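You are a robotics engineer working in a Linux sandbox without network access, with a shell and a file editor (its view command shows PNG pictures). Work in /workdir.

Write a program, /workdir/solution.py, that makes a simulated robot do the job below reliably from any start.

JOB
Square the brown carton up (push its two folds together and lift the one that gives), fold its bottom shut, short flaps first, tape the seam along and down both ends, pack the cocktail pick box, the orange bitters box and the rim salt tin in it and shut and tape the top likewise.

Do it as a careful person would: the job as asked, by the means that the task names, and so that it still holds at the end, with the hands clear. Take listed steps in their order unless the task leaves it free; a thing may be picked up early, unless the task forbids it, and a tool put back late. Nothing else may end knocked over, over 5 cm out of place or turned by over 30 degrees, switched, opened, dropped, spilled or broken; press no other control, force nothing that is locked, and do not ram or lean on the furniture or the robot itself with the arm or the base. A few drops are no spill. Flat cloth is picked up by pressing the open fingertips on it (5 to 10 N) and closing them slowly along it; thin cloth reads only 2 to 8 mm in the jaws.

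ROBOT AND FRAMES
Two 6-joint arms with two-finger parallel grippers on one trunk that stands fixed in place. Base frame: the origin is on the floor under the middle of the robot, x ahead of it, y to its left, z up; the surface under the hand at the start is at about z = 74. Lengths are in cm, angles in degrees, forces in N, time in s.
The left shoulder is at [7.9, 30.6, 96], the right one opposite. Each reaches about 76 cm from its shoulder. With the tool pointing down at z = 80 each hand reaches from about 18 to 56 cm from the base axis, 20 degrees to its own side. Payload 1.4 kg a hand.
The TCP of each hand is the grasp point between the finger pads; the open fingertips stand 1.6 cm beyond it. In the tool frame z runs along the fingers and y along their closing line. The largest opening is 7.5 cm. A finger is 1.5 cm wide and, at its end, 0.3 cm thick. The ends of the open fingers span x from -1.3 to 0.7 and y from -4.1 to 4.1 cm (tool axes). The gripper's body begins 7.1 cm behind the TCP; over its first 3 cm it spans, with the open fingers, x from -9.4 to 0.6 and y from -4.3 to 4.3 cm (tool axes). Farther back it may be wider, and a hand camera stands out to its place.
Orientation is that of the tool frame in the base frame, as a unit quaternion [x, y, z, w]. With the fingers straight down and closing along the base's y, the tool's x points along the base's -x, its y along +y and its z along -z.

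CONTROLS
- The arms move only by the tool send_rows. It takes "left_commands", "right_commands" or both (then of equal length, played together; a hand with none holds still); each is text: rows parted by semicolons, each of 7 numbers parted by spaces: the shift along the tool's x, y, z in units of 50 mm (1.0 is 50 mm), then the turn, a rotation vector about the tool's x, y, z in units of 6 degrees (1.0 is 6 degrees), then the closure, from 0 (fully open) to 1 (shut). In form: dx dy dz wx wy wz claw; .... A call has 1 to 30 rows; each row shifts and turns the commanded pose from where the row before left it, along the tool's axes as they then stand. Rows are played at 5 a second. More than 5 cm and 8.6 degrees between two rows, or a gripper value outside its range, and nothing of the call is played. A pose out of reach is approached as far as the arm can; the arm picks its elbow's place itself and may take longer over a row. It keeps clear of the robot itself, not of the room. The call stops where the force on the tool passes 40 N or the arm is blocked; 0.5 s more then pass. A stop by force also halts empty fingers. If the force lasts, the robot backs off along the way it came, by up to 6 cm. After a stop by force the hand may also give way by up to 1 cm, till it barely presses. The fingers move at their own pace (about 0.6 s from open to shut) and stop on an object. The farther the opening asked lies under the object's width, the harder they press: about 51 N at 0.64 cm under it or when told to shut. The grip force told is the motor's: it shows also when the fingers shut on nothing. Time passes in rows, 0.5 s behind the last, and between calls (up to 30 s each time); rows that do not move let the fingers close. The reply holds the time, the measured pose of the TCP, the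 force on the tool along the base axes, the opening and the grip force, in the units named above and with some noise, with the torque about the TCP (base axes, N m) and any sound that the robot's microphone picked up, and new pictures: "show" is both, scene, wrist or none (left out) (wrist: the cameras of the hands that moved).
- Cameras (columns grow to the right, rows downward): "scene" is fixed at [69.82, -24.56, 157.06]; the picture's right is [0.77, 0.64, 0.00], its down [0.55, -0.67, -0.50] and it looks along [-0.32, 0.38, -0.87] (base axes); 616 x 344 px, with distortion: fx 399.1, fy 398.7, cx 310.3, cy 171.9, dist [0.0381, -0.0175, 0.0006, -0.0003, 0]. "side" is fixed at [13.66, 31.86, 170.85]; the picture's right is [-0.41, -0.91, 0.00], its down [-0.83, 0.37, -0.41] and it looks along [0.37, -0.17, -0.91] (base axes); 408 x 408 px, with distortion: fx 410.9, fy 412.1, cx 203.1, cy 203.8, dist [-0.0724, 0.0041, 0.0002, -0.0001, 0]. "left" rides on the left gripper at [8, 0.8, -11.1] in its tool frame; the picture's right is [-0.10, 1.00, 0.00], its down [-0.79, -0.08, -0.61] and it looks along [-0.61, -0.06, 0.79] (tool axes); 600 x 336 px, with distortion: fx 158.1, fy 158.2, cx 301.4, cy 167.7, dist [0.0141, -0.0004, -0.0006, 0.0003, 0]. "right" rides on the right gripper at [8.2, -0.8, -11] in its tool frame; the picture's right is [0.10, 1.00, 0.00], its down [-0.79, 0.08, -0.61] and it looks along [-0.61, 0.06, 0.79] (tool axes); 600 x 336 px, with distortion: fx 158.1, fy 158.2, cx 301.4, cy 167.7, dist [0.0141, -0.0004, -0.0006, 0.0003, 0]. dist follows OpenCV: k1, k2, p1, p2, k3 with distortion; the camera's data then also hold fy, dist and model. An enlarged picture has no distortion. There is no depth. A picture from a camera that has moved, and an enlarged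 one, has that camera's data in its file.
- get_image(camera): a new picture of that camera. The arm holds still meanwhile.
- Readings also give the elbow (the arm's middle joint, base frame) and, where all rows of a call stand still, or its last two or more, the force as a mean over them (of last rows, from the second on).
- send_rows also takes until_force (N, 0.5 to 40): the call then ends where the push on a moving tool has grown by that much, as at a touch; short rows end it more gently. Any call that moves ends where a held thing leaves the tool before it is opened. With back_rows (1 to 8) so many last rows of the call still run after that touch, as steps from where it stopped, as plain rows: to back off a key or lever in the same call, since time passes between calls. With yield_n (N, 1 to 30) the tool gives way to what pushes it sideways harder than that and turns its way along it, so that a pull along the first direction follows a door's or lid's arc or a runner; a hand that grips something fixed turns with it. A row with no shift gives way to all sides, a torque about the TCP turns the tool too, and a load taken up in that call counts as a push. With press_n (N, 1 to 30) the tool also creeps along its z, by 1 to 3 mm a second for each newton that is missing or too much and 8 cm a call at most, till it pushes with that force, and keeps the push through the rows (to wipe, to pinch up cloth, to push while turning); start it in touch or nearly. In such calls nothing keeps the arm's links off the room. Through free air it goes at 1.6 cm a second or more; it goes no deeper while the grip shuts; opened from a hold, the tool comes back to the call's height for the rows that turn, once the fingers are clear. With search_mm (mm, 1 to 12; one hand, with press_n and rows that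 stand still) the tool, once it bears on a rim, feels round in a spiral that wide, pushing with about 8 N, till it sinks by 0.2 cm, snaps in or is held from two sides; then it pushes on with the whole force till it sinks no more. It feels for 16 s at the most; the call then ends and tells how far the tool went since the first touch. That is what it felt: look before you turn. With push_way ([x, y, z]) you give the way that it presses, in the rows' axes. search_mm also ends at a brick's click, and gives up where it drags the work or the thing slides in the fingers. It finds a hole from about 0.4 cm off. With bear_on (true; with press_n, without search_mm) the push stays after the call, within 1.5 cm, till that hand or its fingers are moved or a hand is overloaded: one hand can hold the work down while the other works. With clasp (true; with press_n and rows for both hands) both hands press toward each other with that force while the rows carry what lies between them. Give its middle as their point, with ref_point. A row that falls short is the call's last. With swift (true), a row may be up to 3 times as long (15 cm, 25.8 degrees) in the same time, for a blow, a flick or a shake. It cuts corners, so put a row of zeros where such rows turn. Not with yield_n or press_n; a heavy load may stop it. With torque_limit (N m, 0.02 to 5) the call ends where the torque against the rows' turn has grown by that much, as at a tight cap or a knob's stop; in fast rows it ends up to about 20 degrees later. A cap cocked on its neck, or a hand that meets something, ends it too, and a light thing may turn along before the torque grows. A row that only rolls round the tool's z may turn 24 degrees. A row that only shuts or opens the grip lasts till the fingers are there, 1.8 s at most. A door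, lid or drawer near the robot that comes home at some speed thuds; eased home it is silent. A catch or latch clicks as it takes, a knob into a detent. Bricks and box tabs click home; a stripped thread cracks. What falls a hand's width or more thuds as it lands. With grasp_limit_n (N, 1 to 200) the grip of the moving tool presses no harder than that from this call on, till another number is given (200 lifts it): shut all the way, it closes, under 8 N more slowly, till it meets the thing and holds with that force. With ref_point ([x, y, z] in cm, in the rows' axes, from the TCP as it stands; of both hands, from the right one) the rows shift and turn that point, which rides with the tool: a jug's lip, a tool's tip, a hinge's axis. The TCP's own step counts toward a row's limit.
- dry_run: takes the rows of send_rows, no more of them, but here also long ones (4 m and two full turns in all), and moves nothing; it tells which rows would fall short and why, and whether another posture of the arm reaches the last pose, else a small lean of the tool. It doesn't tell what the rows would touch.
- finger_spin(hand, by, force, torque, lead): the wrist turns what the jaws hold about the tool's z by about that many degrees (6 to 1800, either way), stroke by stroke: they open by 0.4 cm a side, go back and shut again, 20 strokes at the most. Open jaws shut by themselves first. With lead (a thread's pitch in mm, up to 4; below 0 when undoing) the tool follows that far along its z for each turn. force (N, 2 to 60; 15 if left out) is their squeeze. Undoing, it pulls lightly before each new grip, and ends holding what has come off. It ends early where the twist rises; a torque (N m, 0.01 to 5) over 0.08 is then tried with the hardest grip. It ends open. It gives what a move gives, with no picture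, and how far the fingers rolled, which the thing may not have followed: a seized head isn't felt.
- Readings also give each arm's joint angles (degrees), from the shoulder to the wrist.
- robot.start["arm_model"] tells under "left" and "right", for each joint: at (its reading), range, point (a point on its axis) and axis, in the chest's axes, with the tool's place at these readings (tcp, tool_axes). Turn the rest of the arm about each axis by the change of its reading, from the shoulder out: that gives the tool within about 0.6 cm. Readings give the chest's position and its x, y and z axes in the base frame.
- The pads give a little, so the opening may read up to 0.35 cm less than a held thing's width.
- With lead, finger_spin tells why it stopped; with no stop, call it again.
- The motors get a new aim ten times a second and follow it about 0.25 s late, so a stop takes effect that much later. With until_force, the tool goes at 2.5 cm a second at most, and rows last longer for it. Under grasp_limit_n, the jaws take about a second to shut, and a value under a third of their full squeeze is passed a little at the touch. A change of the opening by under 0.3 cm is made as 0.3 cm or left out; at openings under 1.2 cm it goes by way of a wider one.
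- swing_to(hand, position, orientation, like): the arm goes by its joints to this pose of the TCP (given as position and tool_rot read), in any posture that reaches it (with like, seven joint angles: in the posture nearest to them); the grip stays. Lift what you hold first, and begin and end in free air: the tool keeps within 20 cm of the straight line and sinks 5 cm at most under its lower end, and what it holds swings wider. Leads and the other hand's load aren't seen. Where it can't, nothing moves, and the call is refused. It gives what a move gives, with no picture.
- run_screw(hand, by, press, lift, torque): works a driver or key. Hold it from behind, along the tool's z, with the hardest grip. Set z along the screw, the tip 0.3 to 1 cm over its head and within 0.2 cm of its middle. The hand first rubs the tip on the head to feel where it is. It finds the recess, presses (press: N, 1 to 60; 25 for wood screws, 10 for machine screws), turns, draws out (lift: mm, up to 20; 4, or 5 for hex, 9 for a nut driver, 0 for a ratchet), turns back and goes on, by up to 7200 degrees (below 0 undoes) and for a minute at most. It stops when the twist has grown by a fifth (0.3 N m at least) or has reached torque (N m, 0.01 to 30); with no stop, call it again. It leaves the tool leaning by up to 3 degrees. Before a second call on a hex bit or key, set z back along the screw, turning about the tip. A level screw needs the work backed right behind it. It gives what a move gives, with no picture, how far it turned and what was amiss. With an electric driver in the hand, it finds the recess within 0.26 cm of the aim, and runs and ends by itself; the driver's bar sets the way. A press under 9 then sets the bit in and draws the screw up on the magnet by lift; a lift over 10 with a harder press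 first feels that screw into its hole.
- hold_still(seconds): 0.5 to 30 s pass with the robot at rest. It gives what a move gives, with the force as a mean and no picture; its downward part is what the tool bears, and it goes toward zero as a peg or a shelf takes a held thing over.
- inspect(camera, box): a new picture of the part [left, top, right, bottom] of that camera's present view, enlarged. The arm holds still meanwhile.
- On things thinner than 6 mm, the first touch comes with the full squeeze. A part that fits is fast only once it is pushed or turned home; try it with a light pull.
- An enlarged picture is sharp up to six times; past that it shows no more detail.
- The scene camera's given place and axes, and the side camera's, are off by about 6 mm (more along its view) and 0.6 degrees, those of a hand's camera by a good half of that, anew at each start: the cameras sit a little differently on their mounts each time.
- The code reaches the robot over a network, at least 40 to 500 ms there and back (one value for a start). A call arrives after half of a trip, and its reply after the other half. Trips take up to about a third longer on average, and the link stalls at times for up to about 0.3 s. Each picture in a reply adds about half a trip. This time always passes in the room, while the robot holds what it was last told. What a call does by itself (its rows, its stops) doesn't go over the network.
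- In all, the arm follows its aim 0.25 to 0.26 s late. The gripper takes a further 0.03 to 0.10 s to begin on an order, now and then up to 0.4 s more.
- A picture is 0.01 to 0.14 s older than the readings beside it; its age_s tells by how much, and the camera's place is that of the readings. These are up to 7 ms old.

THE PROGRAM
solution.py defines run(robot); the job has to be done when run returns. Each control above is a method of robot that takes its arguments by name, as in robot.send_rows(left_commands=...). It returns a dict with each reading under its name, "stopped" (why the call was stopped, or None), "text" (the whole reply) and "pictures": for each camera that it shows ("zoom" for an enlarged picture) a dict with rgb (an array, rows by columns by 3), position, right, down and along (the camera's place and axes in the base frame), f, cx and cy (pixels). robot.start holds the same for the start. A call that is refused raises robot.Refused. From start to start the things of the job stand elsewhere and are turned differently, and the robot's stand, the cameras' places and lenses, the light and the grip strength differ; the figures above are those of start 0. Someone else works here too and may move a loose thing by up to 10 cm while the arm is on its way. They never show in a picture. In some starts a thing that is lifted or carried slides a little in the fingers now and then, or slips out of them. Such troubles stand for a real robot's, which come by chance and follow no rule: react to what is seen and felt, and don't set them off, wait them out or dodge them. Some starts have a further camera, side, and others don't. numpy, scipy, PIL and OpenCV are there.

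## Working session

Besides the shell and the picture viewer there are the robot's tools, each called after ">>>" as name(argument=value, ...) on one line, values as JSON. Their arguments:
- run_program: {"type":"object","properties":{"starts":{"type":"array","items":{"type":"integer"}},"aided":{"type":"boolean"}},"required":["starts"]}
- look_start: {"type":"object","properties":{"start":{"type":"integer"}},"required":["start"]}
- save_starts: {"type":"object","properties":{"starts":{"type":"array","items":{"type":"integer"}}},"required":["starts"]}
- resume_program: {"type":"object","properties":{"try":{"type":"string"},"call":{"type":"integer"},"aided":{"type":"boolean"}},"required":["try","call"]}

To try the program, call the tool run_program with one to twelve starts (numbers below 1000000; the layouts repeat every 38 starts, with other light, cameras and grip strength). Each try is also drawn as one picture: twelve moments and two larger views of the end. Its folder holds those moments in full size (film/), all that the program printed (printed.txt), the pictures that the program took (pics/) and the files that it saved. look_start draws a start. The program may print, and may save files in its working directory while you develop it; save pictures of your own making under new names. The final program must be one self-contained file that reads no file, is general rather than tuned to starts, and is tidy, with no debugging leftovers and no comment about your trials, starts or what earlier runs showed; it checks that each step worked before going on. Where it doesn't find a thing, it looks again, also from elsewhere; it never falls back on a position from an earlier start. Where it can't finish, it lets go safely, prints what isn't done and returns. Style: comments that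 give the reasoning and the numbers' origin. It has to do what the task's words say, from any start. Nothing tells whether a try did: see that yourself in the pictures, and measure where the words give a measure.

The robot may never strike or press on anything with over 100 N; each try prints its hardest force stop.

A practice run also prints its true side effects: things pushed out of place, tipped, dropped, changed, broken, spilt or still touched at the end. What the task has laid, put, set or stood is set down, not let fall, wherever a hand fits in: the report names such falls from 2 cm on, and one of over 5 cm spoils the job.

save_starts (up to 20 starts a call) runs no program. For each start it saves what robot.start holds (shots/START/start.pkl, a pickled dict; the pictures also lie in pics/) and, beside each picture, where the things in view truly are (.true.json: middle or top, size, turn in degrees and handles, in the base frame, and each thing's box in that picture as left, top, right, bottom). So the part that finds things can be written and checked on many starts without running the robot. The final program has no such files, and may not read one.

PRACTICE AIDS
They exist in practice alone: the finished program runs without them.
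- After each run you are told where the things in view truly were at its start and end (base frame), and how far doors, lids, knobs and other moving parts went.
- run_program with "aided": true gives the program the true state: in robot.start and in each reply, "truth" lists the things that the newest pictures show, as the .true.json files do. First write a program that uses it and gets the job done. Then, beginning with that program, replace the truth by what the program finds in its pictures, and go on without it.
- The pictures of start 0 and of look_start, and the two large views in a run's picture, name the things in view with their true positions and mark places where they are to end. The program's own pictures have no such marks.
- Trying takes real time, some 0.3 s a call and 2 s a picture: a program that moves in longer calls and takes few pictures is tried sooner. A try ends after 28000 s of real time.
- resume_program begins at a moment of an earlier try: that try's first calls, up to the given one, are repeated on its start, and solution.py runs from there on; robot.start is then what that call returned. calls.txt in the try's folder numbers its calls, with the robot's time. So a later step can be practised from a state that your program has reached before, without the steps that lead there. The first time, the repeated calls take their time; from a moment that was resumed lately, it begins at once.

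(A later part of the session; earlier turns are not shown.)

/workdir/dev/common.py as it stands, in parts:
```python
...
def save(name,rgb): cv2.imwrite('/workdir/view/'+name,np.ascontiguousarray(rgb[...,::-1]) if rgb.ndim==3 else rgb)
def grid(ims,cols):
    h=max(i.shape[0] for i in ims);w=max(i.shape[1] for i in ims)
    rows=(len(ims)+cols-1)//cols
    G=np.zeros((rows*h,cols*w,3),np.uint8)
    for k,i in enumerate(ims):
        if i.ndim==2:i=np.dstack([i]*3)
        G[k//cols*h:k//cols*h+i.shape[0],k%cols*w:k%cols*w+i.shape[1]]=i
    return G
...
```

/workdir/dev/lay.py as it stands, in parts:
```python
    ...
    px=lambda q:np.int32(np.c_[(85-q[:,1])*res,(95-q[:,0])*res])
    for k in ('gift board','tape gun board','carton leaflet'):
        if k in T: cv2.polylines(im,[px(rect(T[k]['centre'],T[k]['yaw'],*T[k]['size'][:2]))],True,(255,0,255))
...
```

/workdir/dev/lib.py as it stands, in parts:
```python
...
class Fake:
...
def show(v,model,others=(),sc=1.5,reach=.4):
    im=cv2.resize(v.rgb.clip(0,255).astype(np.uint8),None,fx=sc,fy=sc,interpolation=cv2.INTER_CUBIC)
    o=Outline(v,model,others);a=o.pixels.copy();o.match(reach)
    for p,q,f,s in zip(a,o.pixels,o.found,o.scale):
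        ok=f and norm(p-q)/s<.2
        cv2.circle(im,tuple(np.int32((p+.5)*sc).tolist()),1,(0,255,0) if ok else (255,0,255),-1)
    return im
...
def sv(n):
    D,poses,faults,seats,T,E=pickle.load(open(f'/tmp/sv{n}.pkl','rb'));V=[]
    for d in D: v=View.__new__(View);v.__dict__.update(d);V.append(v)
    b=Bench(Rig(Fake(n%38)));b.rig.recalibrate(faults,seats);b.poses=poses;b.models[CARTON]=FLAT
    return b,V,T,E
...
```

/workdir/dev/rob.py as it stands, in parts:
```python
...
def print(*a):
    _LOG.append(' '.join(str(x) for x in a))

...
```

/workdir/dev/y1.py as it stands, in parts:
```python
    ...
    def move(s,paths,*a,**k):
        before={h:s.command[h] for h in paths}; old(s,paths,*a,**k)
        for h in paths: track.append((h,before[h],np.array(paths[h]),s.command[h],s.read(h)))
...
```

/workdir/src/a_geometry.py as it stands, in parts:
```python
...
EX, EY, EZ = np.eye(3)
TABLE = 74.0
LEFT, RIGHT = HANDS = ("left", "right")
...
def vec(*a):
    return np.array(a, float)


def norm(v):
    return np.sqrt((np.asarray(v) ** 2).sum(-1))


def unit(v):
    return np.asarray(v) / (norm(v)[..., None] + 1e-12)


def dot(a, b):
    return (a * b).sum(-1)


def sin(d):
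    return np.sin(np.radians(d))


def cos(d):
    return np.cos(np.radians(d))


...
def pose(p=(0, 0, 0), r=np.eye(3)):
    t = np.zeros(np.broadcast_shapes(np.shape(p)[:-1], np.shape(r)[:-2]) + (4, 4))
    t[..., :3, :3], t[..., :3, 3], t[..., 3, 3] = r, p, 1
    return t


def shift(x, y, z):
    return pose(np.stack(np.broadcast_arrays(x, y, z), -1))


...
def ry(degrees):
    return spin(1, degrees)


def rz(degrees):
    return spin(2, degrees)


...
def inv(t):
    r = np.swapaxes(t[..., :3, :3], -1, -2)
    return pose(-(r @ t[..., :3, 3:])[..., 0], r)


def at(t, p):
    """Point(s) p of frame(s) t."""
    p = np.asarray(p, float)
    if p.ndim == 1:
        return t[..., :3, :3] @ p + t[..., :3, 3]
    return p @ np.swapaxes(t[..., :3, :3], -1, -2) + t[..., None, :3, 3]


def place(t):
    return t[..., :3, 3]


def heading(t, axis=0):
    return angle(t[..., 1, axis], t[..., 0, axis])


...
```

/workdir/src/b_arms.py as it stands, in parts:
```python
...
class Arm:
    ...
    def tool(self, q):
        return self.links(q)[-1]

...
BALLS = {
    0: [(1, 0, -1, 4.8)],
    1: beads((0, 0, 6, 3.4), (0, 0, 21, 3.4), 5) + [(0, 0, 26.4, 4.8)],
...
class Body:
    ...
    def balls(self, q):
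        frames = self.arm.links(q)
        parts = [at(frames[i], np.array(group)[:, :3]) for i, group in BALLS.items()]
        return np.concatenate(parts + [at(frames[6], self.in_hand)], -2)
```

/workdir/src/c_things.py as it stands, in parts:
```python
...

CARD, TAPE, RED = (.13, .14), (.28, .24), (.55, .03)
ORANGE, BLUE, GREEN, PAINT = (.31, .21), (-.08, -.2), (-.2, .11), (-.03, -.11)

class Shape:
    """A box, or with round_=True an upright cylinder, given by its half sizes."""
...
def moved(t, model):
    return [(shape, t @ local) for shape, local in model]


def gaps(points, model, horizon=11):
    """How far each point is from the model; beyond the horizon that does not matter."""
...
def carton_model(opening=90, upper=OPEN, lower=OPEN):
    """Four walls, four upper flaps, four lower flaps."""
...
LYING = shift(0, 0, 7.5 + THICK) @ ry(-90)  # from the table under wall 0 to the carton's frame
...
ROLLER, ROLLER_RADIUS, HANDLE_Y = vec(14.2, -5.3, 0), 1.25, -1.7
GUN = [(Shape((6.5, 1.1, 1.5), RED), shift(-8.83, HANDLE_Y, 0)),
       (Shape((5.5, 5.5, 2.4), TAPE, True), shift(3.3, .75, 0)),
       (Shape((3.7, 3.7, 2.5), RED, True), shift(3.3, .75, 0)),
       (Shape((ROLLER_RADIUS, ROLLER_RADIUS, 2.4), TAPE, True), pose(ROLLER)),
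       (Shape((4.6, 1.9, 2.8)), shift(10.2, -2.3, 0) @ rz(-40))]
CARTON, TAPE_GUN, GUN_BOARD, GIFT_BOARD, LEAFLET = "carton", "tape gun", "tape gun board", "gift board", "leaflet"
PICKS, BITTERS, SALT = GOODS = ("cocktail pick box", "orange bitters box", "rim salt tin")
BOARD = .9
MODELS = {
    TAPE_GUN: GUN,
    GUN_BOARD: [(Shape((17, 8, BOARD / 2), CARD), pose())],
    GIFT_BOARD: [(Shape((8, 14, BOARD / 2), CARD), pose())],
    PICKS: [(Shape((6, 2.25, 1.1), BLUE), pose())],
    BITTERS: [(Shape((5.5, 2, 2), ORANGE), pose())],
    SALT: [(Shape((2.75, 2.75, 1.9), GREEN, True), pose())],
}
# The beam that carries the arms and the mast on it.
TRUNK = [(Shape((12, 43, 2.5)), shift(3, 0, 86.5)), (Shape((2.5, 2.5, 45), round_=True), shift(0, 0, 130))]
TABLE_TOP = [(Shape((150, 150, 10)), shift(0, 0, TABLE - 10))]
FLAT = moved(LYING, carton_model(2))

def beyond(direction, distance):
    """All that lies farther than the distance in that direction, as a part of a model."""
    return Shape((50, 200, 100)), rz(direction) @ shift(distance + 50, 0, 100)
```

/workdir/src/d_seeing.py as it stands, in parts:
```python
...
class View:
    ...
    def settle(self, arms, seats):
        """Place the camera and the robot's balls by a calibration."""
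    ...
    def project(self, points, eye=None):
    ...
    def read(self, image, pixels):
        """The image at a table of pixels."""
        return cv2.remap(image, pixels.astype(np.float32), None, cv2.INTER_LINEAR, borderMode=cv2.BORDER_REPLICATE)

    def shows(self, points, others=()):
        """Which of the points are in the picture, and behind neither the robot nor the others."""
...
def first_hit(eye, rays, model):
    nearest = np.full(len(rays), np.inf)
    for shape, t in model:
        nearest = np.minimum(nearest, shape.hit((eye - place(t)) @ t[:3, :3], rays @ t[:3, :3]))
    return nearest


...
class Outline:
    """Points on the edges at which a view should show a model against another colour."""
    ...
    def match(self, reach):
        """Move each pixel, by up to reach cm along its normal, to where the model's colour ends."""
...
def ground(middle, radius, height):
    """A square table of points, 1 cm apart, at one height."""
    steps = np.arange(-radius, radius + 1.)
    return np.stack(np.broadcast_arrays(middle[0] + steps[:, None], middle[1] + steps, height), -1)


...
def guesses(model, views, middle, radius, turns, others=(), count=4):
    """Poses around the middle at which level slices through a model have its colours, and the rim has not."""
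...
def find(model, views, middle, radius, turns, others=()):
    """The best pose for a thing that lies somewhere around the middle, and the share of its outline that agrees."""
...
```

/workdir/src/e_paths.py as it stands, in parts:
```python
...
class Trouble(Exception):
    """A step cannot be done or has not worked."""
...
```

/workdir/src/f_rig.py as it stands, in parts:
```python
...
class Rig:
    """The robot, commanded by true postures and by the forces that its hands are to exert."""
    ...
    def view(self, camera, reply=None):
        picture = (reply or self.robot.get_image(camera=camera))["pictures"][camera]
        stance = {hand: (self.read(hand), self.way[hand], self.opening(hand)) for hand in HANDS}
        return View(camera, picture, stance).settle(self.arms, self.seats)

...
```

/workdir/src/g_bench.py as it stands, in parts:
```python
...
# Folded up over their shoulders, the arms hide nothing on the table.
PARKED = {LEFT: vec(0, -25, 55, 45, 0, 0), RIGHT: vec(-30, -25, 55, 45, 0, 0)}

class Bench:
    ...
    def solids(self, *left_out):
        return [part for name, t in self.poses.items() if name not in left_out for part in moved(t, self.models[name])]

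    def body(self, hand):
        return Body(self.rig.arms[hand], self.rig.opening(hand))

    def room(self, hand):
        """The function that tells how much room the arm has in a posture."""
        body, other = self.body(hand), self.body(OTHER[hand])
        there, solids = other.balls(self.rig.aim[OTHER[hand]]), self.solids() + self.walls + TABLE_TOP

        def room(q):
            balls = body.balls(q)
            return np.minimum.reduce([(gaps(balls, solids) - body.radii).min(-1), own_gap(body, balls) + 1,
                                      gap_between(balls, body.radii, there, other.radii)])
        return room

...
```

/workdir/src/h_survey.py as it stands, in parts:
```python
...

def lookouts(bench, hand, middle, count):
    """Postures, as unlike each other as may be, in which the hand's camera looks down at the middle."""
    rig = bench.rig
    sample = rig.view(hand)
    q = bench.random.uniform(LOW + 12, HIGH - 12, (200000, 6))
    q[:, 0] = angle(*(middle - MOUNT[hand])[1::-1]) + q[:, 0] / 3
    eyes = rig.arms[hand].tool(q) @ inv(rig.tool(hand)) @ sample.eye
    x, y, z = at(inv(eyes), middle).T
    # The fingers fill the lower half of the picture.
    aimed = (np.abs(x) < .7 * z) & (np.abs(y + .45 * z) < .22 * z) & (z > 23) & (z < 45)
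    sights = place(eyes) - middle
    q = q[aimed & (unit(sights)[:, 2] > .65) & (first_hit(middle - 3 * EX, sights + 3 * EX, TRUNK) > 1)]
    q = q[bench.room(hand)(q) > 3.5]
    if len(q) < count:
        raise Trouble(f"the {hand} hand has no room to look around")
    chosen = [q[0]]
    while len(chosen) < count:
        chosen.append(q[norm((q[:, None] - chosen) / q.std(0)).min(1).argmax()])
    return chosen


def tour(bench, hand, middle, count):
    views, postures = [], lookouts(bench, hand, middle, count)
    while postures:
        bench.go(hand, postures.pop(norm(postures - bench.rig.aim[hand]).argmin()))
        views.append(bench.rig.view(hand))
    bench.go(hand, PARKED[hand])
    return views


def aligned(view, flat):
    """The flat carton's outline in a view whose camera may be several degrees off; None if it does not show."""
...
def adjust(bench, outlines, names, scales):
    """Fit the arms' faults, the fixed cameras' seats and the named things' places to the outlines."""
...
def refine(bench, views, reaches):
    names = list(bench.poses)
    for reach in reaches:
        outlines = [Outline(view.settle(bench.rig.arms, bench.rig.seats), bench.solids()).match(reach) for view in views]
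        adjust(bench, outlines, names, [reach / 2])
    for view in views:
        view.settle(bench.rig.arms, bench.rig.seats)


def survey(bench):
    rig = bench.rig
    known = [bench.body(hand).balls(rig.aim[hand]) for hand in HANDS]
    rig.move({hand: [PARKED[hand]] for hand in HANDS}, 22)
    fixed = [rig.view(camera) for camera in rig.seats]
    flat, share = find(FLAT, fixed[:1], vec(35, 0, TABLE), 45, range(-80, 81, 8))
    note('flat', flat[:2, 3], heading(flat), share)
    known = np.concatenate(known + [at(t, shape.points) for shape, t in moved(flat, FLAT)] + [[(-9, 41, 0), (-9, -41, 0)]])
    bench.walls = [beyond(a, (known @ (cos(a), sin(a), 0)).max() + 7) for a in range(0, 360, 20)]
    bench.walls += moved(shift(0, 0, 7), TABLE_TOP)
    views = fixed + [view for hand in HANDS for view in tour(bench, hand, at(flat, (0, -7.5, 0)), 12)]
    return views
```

View /workdir/view/p.png

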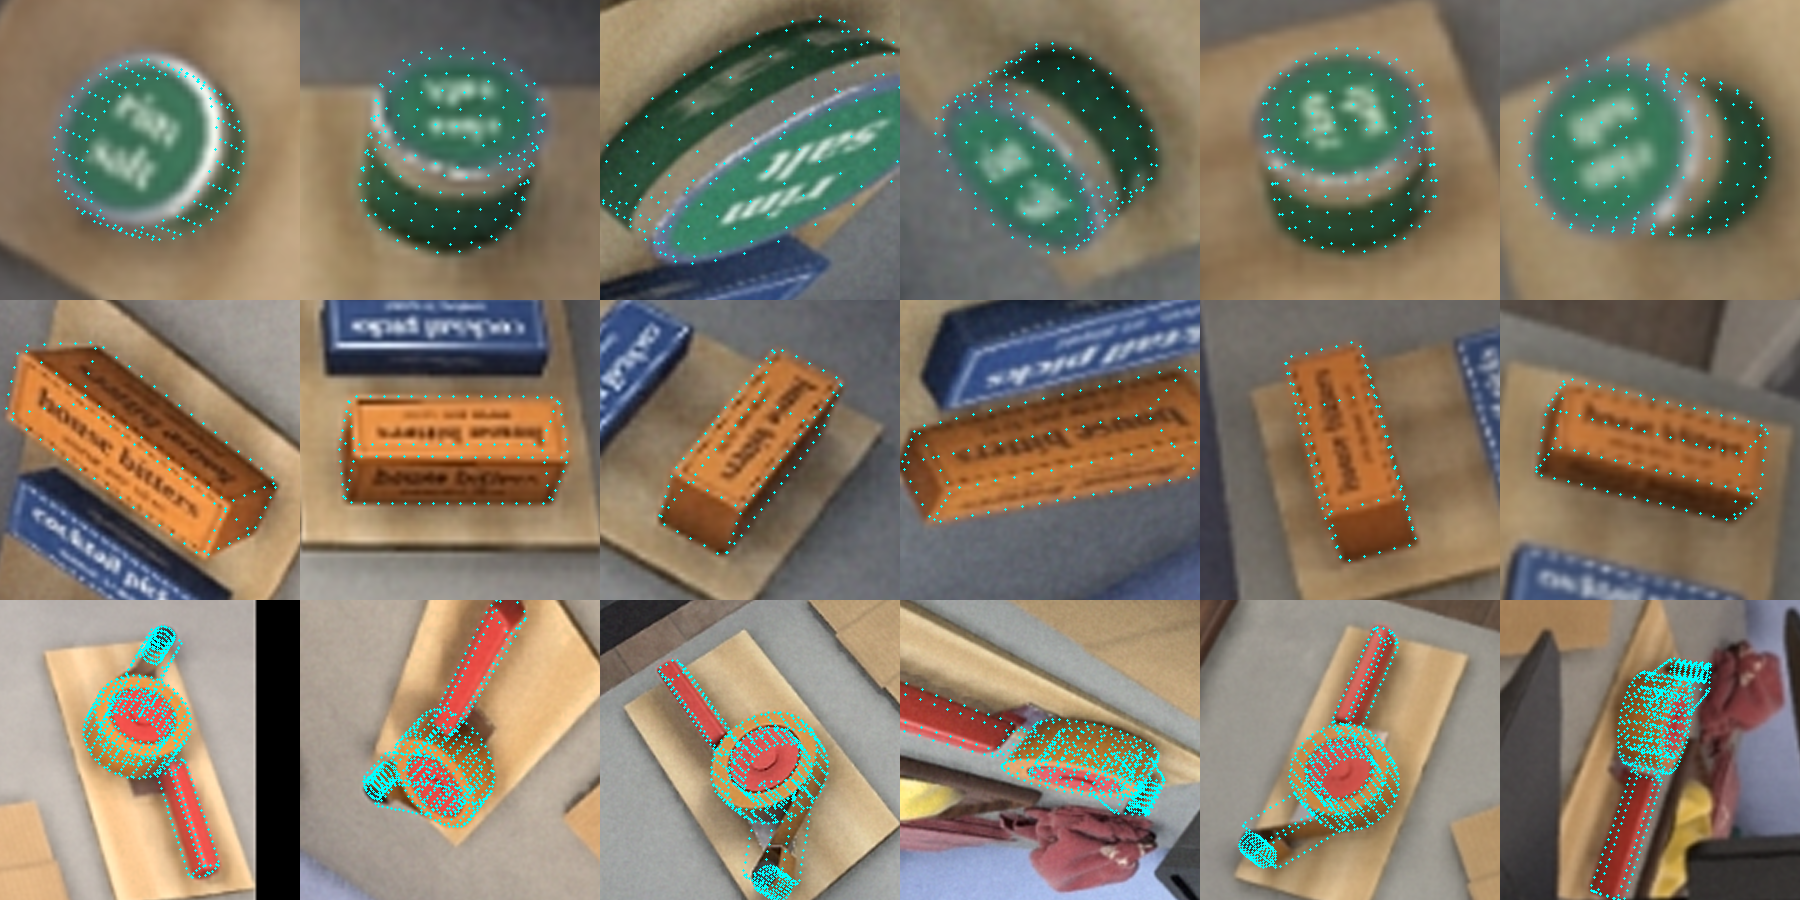

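```bash
cd /workdir; python3 - <<'E'
s=open('src/c_things.py').read()
s=s.replace('(.13, .14), (.28, .24), (.55, .03)','(.11, .13), (.23, .21), (.48, .02)').replace('(.31, .21), (-.08, -.2), (-.2, .11), (-.03, -.11)','(.3, .21), (-.07, -.17), (-.18, .09), (-.03, -.11)')
a=s.index('GUN = [');b=s.index('CARTON, TAPE_GUN')
s=s[:a]+'''GUN = [(Shape((6.5, 1.1, 1.4), RED), shift(-8.83, HANDLE_Y, 0)),
       (Shape((3.7, 3.7, .05), RED, True), shift(3.3, .75, 2.45)),
       (Shape((5.5, 5.5, 2.6), round_=True), shift(3.3, .75, -.25)),
       (Shape((ROLLER_RADIUS, ROLLER_RADIUS, 2.7), round_=True), pose(ROLLER)),
       (Shape((4, 1.9, 2.7)), shift(9.7, -2.1, 0) @ rz(-35))]
'''+s[b:]
s=s.replace('''SALT: [(Shape((2.75, 2.75, 1.9), GREEN, True), pose())],''','''SALT: [(Shape((2.7, 2.7, 1.85), round_=True), pose()), (Shape((2.72, 2.72, 1.35), GREEN, True), shift(0, 0, -.55)),
           (Shape((2.35, 2.35, .05), GREEN, True), shift(0, 0, 1.85))],''')
open('src/c_things.py','w').write(s)
E
cd dev; cat > t7.py <<'E'
from lib import *
import warnings;warnings.simplefilter('ignore')
ims=[]
for n in (0,16,9,21,7,3):
    b,V,T,E=sv(n);G=ground((40,0),85,TABLE)
    S=np.array([np.where(v.shows(G)[...,None],v.read(v.rgb,v.project(G)),np.nan) for v in V])
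    im=np.nan_to_num(np.nanmedian(S,0)).clip(0,255).astype(np.uint8)[::-1,::-1]
    im=cv2.resize(im,None,fx=3,fy=3)
    f=lambda x,y:(int((85-y)*3),int((125-x)*3))
    cv2.rectangle(im,f(-9,43),f(15,-43),(255,255,0),1);ims.append(im)
save('p.png',grid(ims,3))
E
python3 t7.py
```

```text
(no output)
```

View /workdir/view/p.png

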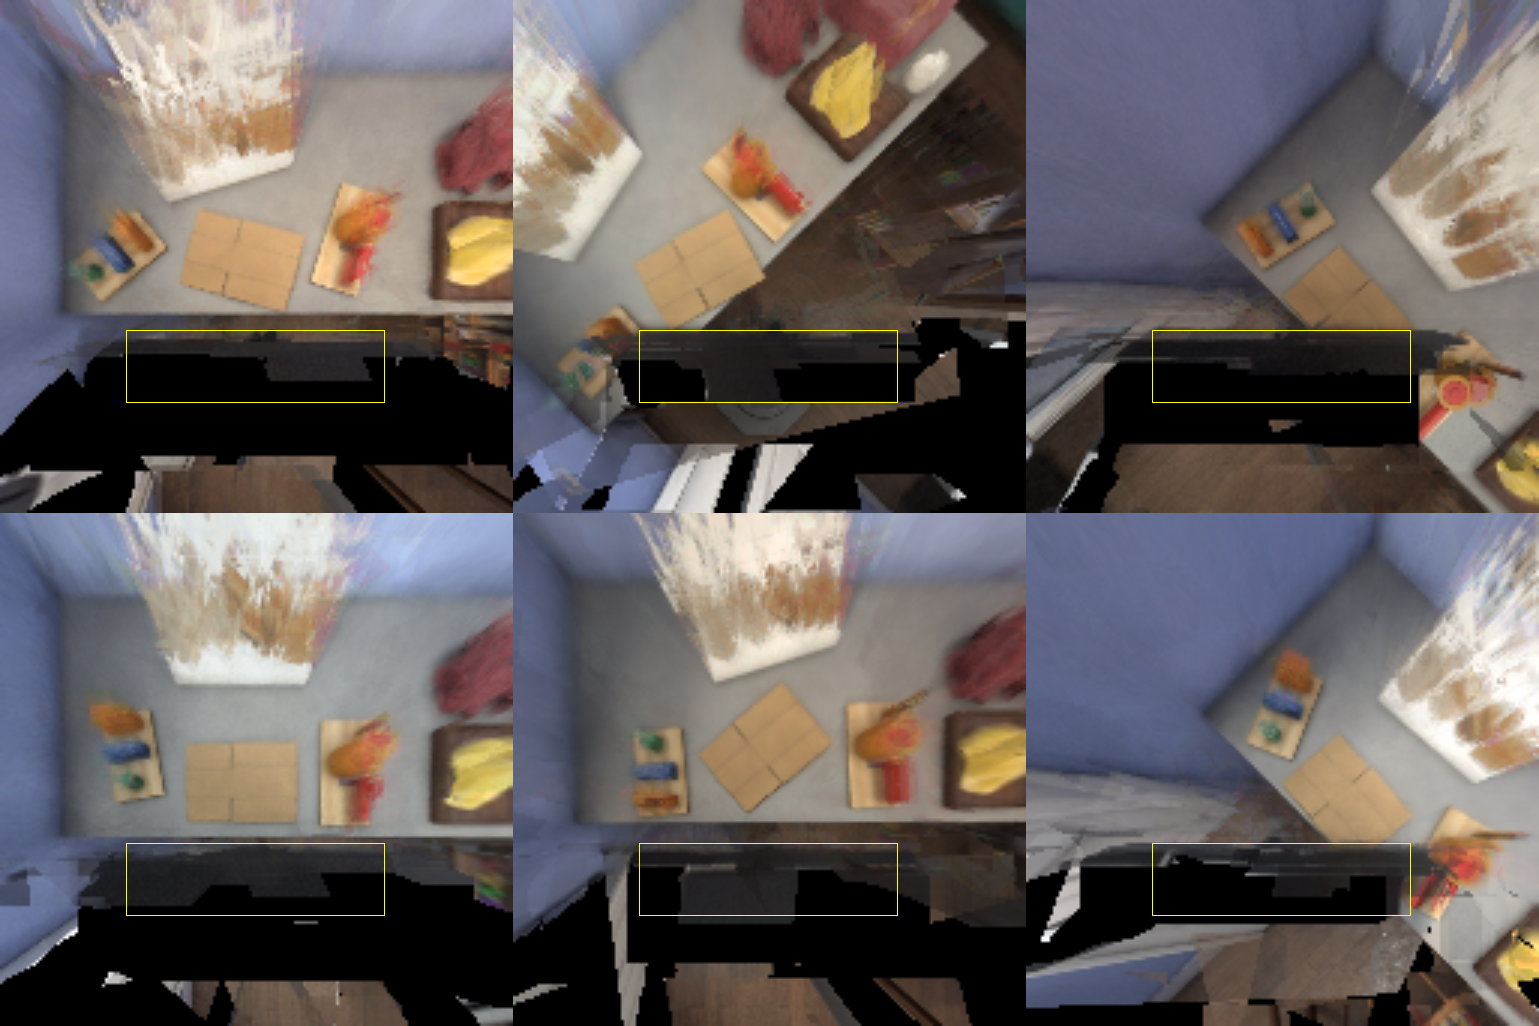

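```bash
cd /workdir/dev; cat > t8.py <<'E'
from lib import *
ims=[]
for n,idx in ((3,(0,9,15)),(16,(0,)),(9,(0,)),(0,(0,))):
    b,V,T,E=sv(n)
    for i in idx:
        v=V[i];im=v.rgb.clip(0,255).astype(np.uint8);im=(255*(im/255)**.6).astype(np.uint8)
        sh=Shape((12,43,2.5),CARD);P=at(shift(3,0,86.5),sh.points);P=P[(P-place(v.eye))@v.eye[:3,2]>3]
        for p in v.project(P): cv2.circle(im,tuple(np.int32(np.round(p)).tolist()),0,(0,255,255),-1)
        ims.append(im)
save('p.png',grid(ims,3))
E
python3 t8.py
```

```text
(no output)
```

View /workdir/view/p.png

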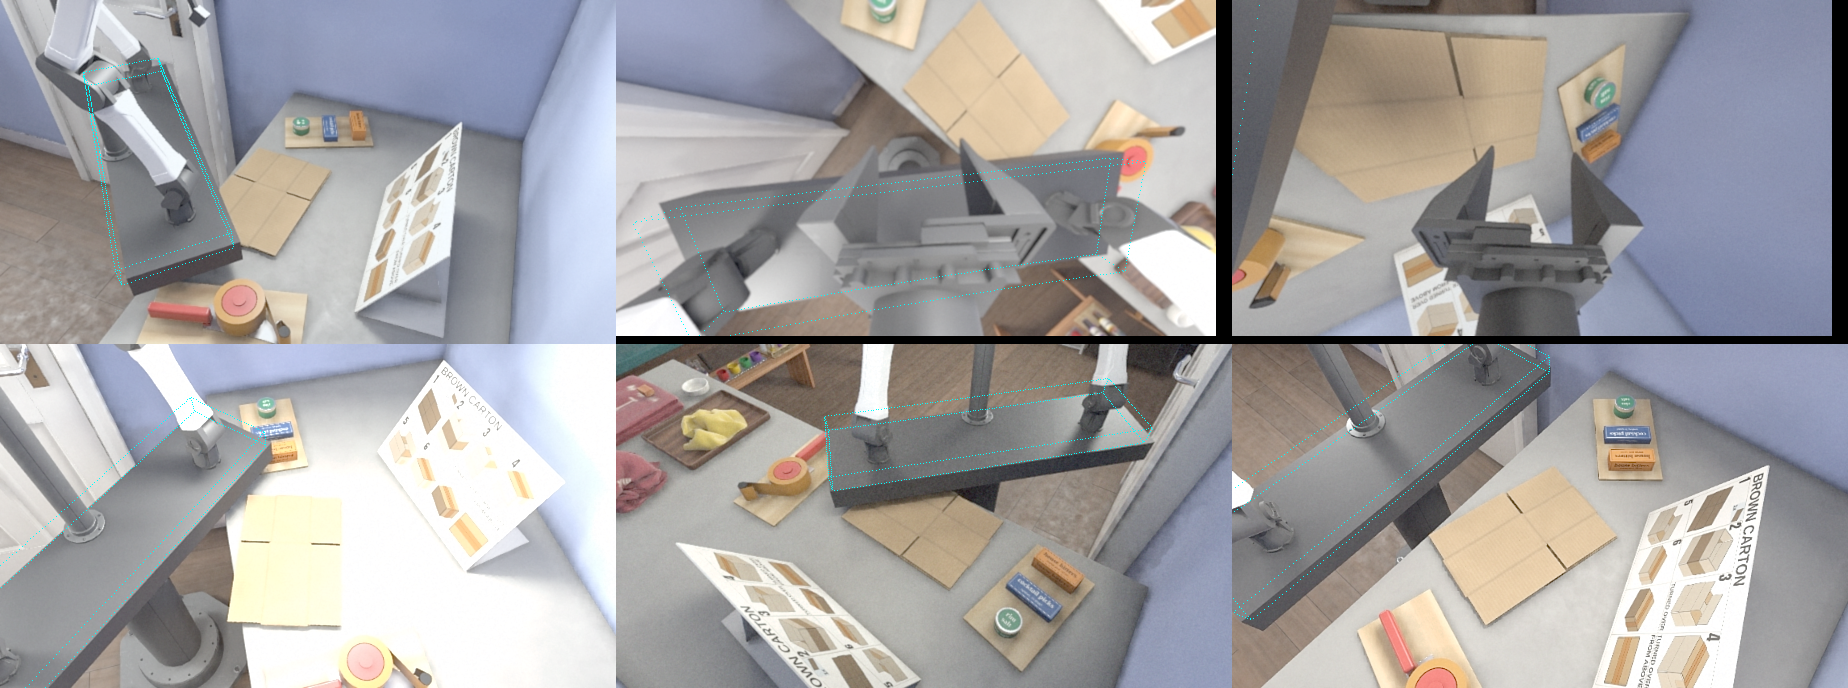

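```bash
cd /workdir/dev; cat > t8.py <<'E'
from lib import *
from scipy.optimize import least_squares
S={n:sv(n)[1][0] for n in (9,3,0,16)}
obs=[(9,1,-1,1,215,148),(9,1,-1,0,218,164),(9,1,1,1,536,100),(9,1,1,0,529,113),(3,1,-1,1,241,243),(3,1,-1,0,242,259),(3,0,-1,1,128,279),(3,0,-1,0,133,296),(0,1,-1,1,11,273),(0,1,-1,0,23,286),(0,1,1,1,318,24),(0,1,1,0,318,44),(16,1,1,1,269,104),(16,1,1,0,270,128)]
r=least_squares(lambda x:np.concatenate([S[n].project(vec(x[a],b*x[2],x[3+c]))-(u,w) for n,a,b,c,u,w in obs]),[-9,15,43,80,85]);print(r.x,np.abs(r.fun).max())
E
python3 t8.py
```

```text
[-7.62 16.02 43.43 79.46 85.34] 14.99037057883092
```

```bash
cd /workdir/dev; cat >> t8.py <<'E'
print(np.int32(r.fun.reshape(-1,2)).tolist())
ims=[]
for n in (1,3,8,10,12,13,21,28,35):
    rig=Rig(Fake(n));v=S.get(n) or rig.view('scene',rig.reply);im=v.rgb.clip(0,255).astype(np.uint8);im=(255*(im/255)**.6).astype(np.uint8)
    P=at(shift(4,0,82.4),Shape((12,43,3),CARD).points)
    for p in v.project(P): cv2.circle(im,tuple(np.int32(np.round(p)).tolist()),0,(0,255,255),-1)
    ims.append(im)
save('p.png',grid(ims,3))
E
python3 t8.py
```

```text
[-7.62 16.02 43.43 79.46 85.34] 14.99037057883092
[[-1, -1], [0, -3], [-2, -3], [-5, 0], [-3, 0], [-1, 0], [0, 1], [1, 0], [4, 6], [11, 1], [2, 0], [2, -1], [0, -6], [0, -14]]
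```

View /workdir/view/p.png

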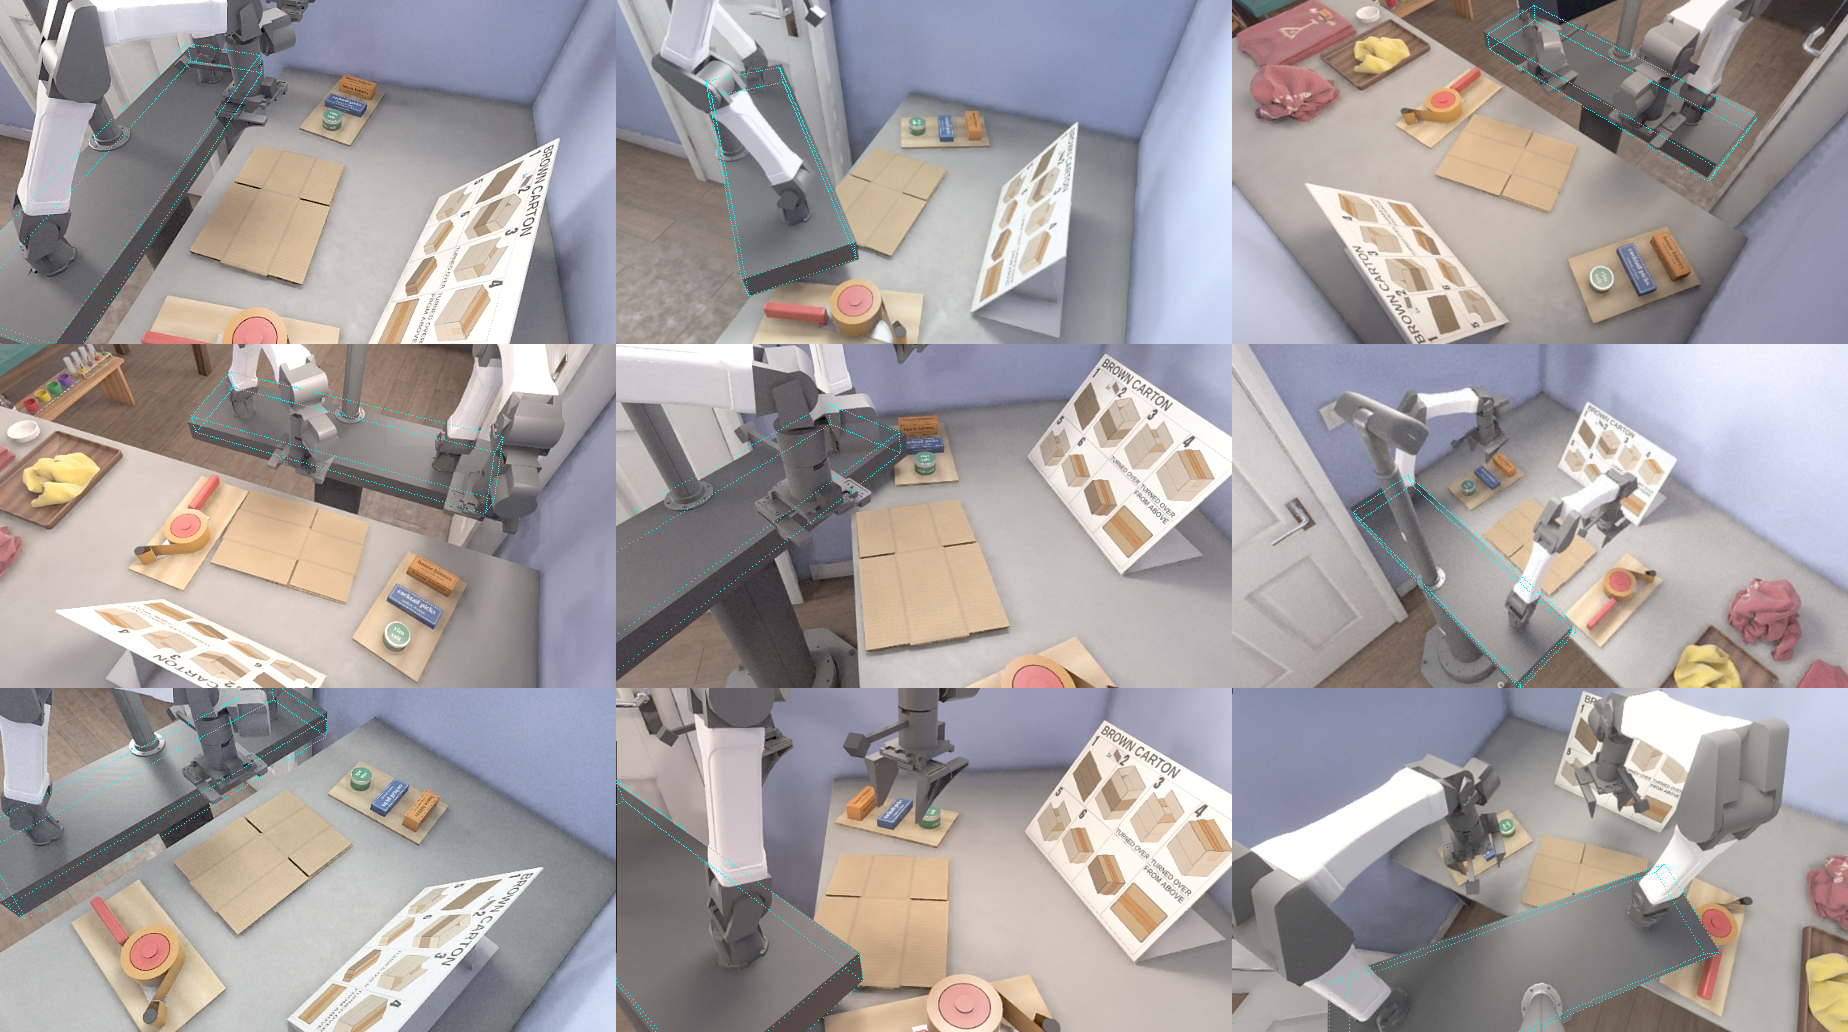

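```bash
cd /workdir; python3 - <<'E'
s=open('src/c_things.py').read()
s=s.replace('(Shape((12, 43, 2.5)), shift(3, 0, 86.5))','(Shape((12, 43, 3)), shift(4, 0, 82.4))')
s=s.replace('''    PICKS: [''','''    LEAFLET: [(Shape((.5, 21, 14.1)), shift(9.65 + 4.4 * side, 0, 13.2) @ ry(-20 * side)) for side in (-1, 1)],
    PICKS: [''')
s=s.replace('''FLAT = moved''','''CEILING = [(Shape((150, 150, 10)), shift(0, 0, 150))]  # lamps hang above 140 cm
FLAT = moved''')
open('src/c_things.py','w').write(s)
s=open('src/b_arms.py').read().replace('0: [(1, 0, -1, 4.8)],','0: [(0, 0, -7, 3.8), (1, 0, -1, 4.8)],');open('src/b_arms.py','w').write(s)
s=open('src/g_bench.py').read()
s=s.replace('''PARKED = {LEFT: vec(0, -25, 55, 45, 0, 0), RIGHT: vec(-30, -25, 55, 45, 0, 0)}''','PARKED = vec(0, -50, 135, 65, 0, 0)').replace('self.walls + TABLE_TOP','self.walls + TABLE_TOP + CEILING')
open('src/g_bench.py','w').write(s)
s=open('src/h_survey.py').read().replace('PARKED[hand]','PARKED')
s=s.replace('''    sample = rig.view(hand)
''','').replace('inv(rig.tool(hand)) @ sample.eye','CAMERA')
s=s.replace('''def lookouts(''','''CAMERA = shift(8, 0, -11) @ ry(-37.5) @ rz(90)  # a hand's camera in the tool's frame


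def lookouts(''')
s=s.replace('(first_hit(middle - 3 * EX, sights + 3 * EX, TRUNK) > 1)]','(gaps(middle + sights / 4, TRUNK) > 3)]')
s=s.replace('''    if len(q) < count:
        raise Trouble(f"the {hand} hand has no room to look around")
    chosen = [q[0]]
    while len(chosen) < count:''','''    chosen = list(q[:1])
    while len(chosen) < min(count, len(q)):''')
s=s.replace('''    names = list(bench.poses)
    for reach in reaches:
        outlines = [Outline(view.settle(bench.rig.arms, bench.rig.seats), bench.solids()).match(reach) for view in views]
''','''    names = [name for name in bench.poses if name != LEAFLET]
    for reach in reaches:
        model, others = bench.solids(LEAFLET), bench.solids(*names)
        outlines = [Outline(view.settle(bench.rig.arms, bench.rig.seats), model, others).match(reach) for view in views]
''')
s=s[:s.index('def survey')]+'''def edge_points(model):
    return np.concatenate([at(t, shape.points) for shape, t in model if shape.colour])


def find_room(bench, views, free):
    """The two walls of the corner and the leaflet, from a top view that is pieced together of all views."""
    points = ground((40, 0), 85, TABLE)
    top = np.ma.median(np.ma.array([view.read(view.rgb, view.project(points)) for view in views],
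                                   mask=[np.dstack(3 * [~view.shows(points)]) for view in views]), 0) + 5
    tint = np.diff(top) / top.sum(-1, keepdims=True)
    rise = np.stack(np.gradient(-dot(tint, unit(PAINT))), -1).filled(0).clip(-.02, .02)

    def wall(direction):
        """The line, beyond what is known to be free, at which the table gives way to blue paint."""
        way = vec(cos(direction), sin(direction), 0)
        nearest = int((free @ way).max())
        sums = np.bincount(np.maximum(np.int32(points @ way + .5) - nearest, 0).ravel(), (rise @ way[:2]).ravel(), 2)[1:]
        return sums.max(), nearest + 1 + sums.argmax()

    lines = [wall(direction) for direction in range(360)]
    back = max(range(-90, 90), key=lambda direction: lines[direction][0] + lines[direction + 90][0])
    bench.walls = [beyond(direction, lines[direction][1]) for direction in (back, back + 90)]

    # The leaflet's foot is a white bar, 42 cm long, with grey table before and beside it.
    white = np.log(top.min(-1)).filled(np.log(np.ma.median(top)))
    on_table = (gaps(points, bench.walls) > 10) & (gaps(points, bench.solids()) > 0)
    on_table &= (points - place(bench.poses[CARTON])) @ (cos(back), sin(back), 0) > 0
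    best = []
    for turn in range(back - 60, back + 61, 2):
        x, y, _ = np.abs(at(rz(-turn), ground((0, 0), 26, 0)) - (1.5, 0, 0)).transpose(2, 0, 1)
        before = np.abs(at(rz(-turn), ground((0, 0), 26, 0))[..., 0] + .5) < 2.5
        bar = (x < 1.5) & (y < 21)
        rim = before & (y < 25) & ~bar
        scores = cv2.filter2D(white, -1, bar / bar.sum() - rim / rim.sum()) * on_table
        best.append((scores.max(), turn, points.reshape(-1, 3)[scores.argmax()]))
    _, turn, foot = max(best)
    bench.poses[LEAFLET] = pose(foot) @ rz(turn)
    return back


def find_things(bench, views):
    """Add those of the gun, the goods and their boards that show in the views. Returns what is still missing."""
    middle = at(bench.poses[CARTON], FLAT_MIDDLE)
    for name in (PICKS, SALT, BITTERS, TAPE_GUN):
        if name not in bench.poses:
            t, share = find(MODELS[name], views, middle + (BOARD + RESTS[name]) * EZ, 62, TURNS[name], bench.solids())
            note(name, share)
            if share > .35:
                bench.poses[name] = t
    for name, load in ((GUN_BOARD, TAPE_GUN), (GIFT_BOARD, PICKS)):
        if load in bench.poses and name not in bench.poses:
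            near = vec(*place(bench.poses[load])[:2], TABLE + BOARD / 2)
            bench.poses[name], _ = find(MODELS[name], views, near, 12, range(0, 180, 8), bench.solids())
    return [name for name in MODELS if name not in bench.poses]


def survey(bench):
    """Find everything, and learn from the pictures how far the arms are from where they are read."""
    rig = bench.rig
    free = [bench.body(hand).balls(q) for hand in HANDS for q in (rig.aim[hand], PARKED)]
    rig.move({hand: [PARKED] for hand in HANDS}, 22)
    views = [rig.view(camera) for camera in rig.seats]
    flat, share = find(FLAT, views[:1], vec(35, 0, TABLE), 45, range(-80, 81, 8))
    bench.poses[CARTON], bench.models[CARTON] = flat, FLAT
    # Until the room is known, the arms stay high over ground that is known to be free.
    free = np.concatenate(free + [edge_points(moved(flat, FLAT)), list(itertools.product((-6, 14), (-41, 41), [0]))])
    bench.walls = [beyond(a, (free @ (cos(a), sin(a), 0)).max() + 7) for a in range(0, 360, 20)]
    bench.walls += moved(shift(0, 0, 7), TABLE_TOP)
    middle = at(flat, FLAT_MIDDLE)
    views += [view for hand in HANDS for view in tour(bench, hand, middle, 10)]
    outlines = [outline for outline in (aligned(view, flat) for view in views) if outline]
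    if min(sum(outline.view.camera == hand for outline in outlines) for hand in HANDS) < 4:
        raise Trouble("the flat carton is not found")
    adjust(bench, outlines, [CARTON], (3, 1, .3))
    refine(bench, views, (1, .4))

    back = find_room(bench, views, free)
    walls = bench.walls
    bench.walls = walls + moved(shift(0, 0, 10), TABLE_TOP)
    for aside, deeper in ((33, 3), (45, 10), (25, 20)):
        for hand, side in zip(HANDS, (1, -1)):
            views += tour(bench, hand, middle + at(rz(back), (deeper, side * aside, 0)), 3)
        missing = find_things(bench, views[:-6:2] + views[-6:])
        if not missing:
            break
    else:
        raise Trouble("not found: " + ", ".join(missing))
    refine(bench, views, (.8, .4, .3))
    # The table reaches at least as far as what lies on it. Past the job's things, others may lie.
    lying = at(rz(-back), edge_points(bench.solids(TAPE_GUN)))
    bench.off_table = [beyond(back + 180, -lying[:, 0].min())]
    bench.walls = walls + [(Shape((200, 50, 6)), rz(back) @ shift(0, lying[:, 1].min() - 62, TABLE + 6))]
    return views
'''
open('src/h_survey.py','w').write(s)
s=open('src/c_things.py').read()
s=s.replace('''# The beam that''','''RESTS = {TAPE_GUN: 2.9, PICKS: 1.1, BITTERS: 2, SALT: 1.9}  # height of a thing's middle over its base
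TURNS = {TAPE_GUN: range(0, 360, 10), PICKS: range(0, 180, 12), BITTERS: range(0, 180, 12), SALT: [0]}
# The beam that''').replace('FLAT = moved(LYING, carton_model(2))','FLAT, FLAT_MIDDLE = moved(LYING, carton_model(2)), vec(0, -7.5, 0)')
open('src/c_things.py','w').write(s)
E
cd dev; cat > t9.py <<'E'
from lib import *
for n in (0,16,9,21,7,3):
    b,V,T,E=sv(n);P=b.poses;b.poses={CARTON:P[CARTON]};t0=time.time()
    for v in V: v.settle(b.rig.arms,b.rig.seats)
    free=np.concatenate([edge_points(b.solids()),list(itertools.product((-6, 14), (-41, 41), [0]))])
    back=find_room(b,V,free);L=b.poses[LEAFLET]
    print(n,back,[round(norm(place(t)[:2])-50) for _,t in b.walls],at(L,(9.65,0,0)),heading(L),T.get('carton leaflet',{}).get('centre'),'%.1f'%(time.time()-t0))
    note=lambda *a:print('%.2f'%a[1],end=' ')
    print(find_things(b,V[::2]),*['%.1f'%norm(place(b.poses[k])-place(P[k])) for k in P if k in b.poses])
E
python3 t9.py
```

```text
0 0 [102, 64] [ 67.65 -85.    74.  ] 0.0 [73.6, 11.8, 87.3] 1.1
cocktail pick box 0.8065573770491803
rim salt tin 0.6985645933014354
orange bitters box 0.6290726817042607
tape gun 0.28308823529411764
['tape gun', 'tape gun board'] 0.0 0.1 0.0 0.0 0.1
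16 45 [107, 54] [131.58 -52.94  74.  ] 47.0 [60.3, 61.3, 87.3] 1.0
cocktail pick box 0.5294117647058824
rim salt tin 0.6486486486486487
orange bitters box 0.34701492537313433
tape gun 0.290519877675841
['tape gun', 'tape gun board', 'orange bitters box'] 0.0 0.1 0.0 0.6
9 -44 [45, 55] [ 24.65 -29.    74.  ] 0.0 [50.1, -49.7, 87.3] 0.9
cocktail pick box 0.9004329004329005
rim salt tin 0.48484848484848486
orange bitters box 0.7822580645161289
tape gun 0.3064516129032258
['tape gun', 'tape gun board'] 0.0 0.1 0.0 0.0 0.2
21 1 [97, 64] [ 64.65 -78.83  74.  ] 1.0 [76.8, 4.8, 87.3] 0.9
cocktail pick box 0.6647398843930635
rim salt tin 0.5491803278688525
orange bitters box 0.6777777777777778
tape gun 0.3964285714285714
[] 0.0 3.5 0.1 0.1 0.1 0.0 0.1
7 0 [103, 64] [ 68.65 -85.    74.  ] 0.0 [83.4, 0.7, 87.3] 0.8
cocktail pick box 0.6918032786885245
rim salt tin 0.5286885245901639
orange bitters box 0.6707818930041153
tape gun 0.33663366336633666
['tape gun', 'tape gun board'] 0.0 0.1 0.0 0.1 0.2
3 -45 [59, 59] [ 24.61 -41.16  74.  ] 5.0 [56.0, -53.5, 87.3] 0.8
cocktail pick box 0.7958656330749354
rim salt tin 0.6343283582089553
orange bitters box 0.7314487632508834
tape gun 0.0846774193548387
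['tape gun', 'tape gun board'] 0.0 0.1 0.0 0.0 0.3
```

```bash
cd /workdir; python3 - <<'E'
s=open('src/h_survey.py').read()
s=s.replace('''    white = np.log(top.min(-1)).filled(np.log(np.ma.median(top)))
''','').replace('''    best = []
    for turn in range(back''','''    white = np.log(np.maximum(top.min(-1).filled(0), np.ma.median(top.min(-1)[on_table]) * .85))
    best = []
    for turn in range(back''')
open('src/h_survey.py','w').write(s)
E
cd dev; sed -i "s/    note=lambda.*/    import lib;lib.note=lambda *a:print('%.2f'%a[1],end=' ')/" t9.py; cat >> t9.py <<'E'
    if n in(0,21): 
        print([(place(inv(P[TAPE_GUN])@g)[:2],heading(inv(P[TAPE_GUN])@g).round()) for g in guesses(GUN,V[::2],place(P[TAPE_GUN]),20,TURNS[TAPE_GUN])])
        W=sorted(V,key=lambda v:-len(Outline(v,moved(P[TAPE_GUN],GUN)).part))[:6];ims=globals().get('ims',[])
        for v in W:
            im=show(v,moved(P[TAPE_GUN],GUN),sc=3);u=np.int32(v.project(at(P[TAPE_GUN],(-4,0,0)))*3);ims.append(cv2.getRectSubPix(im,(300,300),tuple(map(float,u))))
save('p.png',grid(ims,6))
E
python3 t9.py
```

```text
0 0 [102, 64] [74.18  9.98 74.  ] 18.0 [73.6, 11.8, 87.3] 1.1
0.81 0.70 0.63 0.28 ['tape gun', 'tape gun board'] 0.0 0.1 0.0 0.0 0.1
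[(array([3.87, 4.36]), np.float64(-113.0)), (array([5.12, 3.71]), np.float64(-143.0)), (array([1.01, 3.46]), np.float64(-63.0)), (array([6.68, 2.1 ]), np.float64(177.0))]
16 45 [107, 54] [62.26 62.09 74.  ] 57.00000000000001 [60.3, 61.3, 87.3] 0.9
0.53 0.65 0.35 0.29 ['tape gun', 'tape gun board', 'orange bitters box'] 0.0 0.1 0.0 0.6
9 -44 [45, 55] [ -8.56 -61.99  74.  ] 12.0 [50.1, -49.7, 87.3] 1.0
0.86 0.50 0.71 0.17 ['tape gun', 'tape gun board'] 0.0 0.1 0.0 0.0 0.2
21 1 [97, 64] [78.65  6.83 74.  ] -1.0 [76.8, 4.8, 87.3] 0.9
0.66 0.55 0.68 0.40 [] 0.0 3.5 0.1 0.1 0.1 0.0 0.1
[(array([5.99, 3.02]), np.float64(-160.0)), (array([ 4.01, -1.99]), np.float64(90.0)), (array([4.99, 4.02]), np.float64(-130.0)), (array([2.99, 4.01]), np.float64(-100.0))]
7 0 [103, 64] [85.18 -0.02 74.  ] 18.0 [83.4, 0.7, 87.3] 0.8
0.69 0.53 0.67 0.34 ['tape gun', 'tape gun board'] 0.0 0.1 0.0 0.1 0.2
3 -45 [59, 59] [ 26.53 -50.49  74.  ] 9.0 [56.0, -53.5, 87.3] 1.0
0.80 0.65 0.73 0.08 ['tape gun', 'tape gun board'] 0.0 0.1 0.0 0.0 0.3
```

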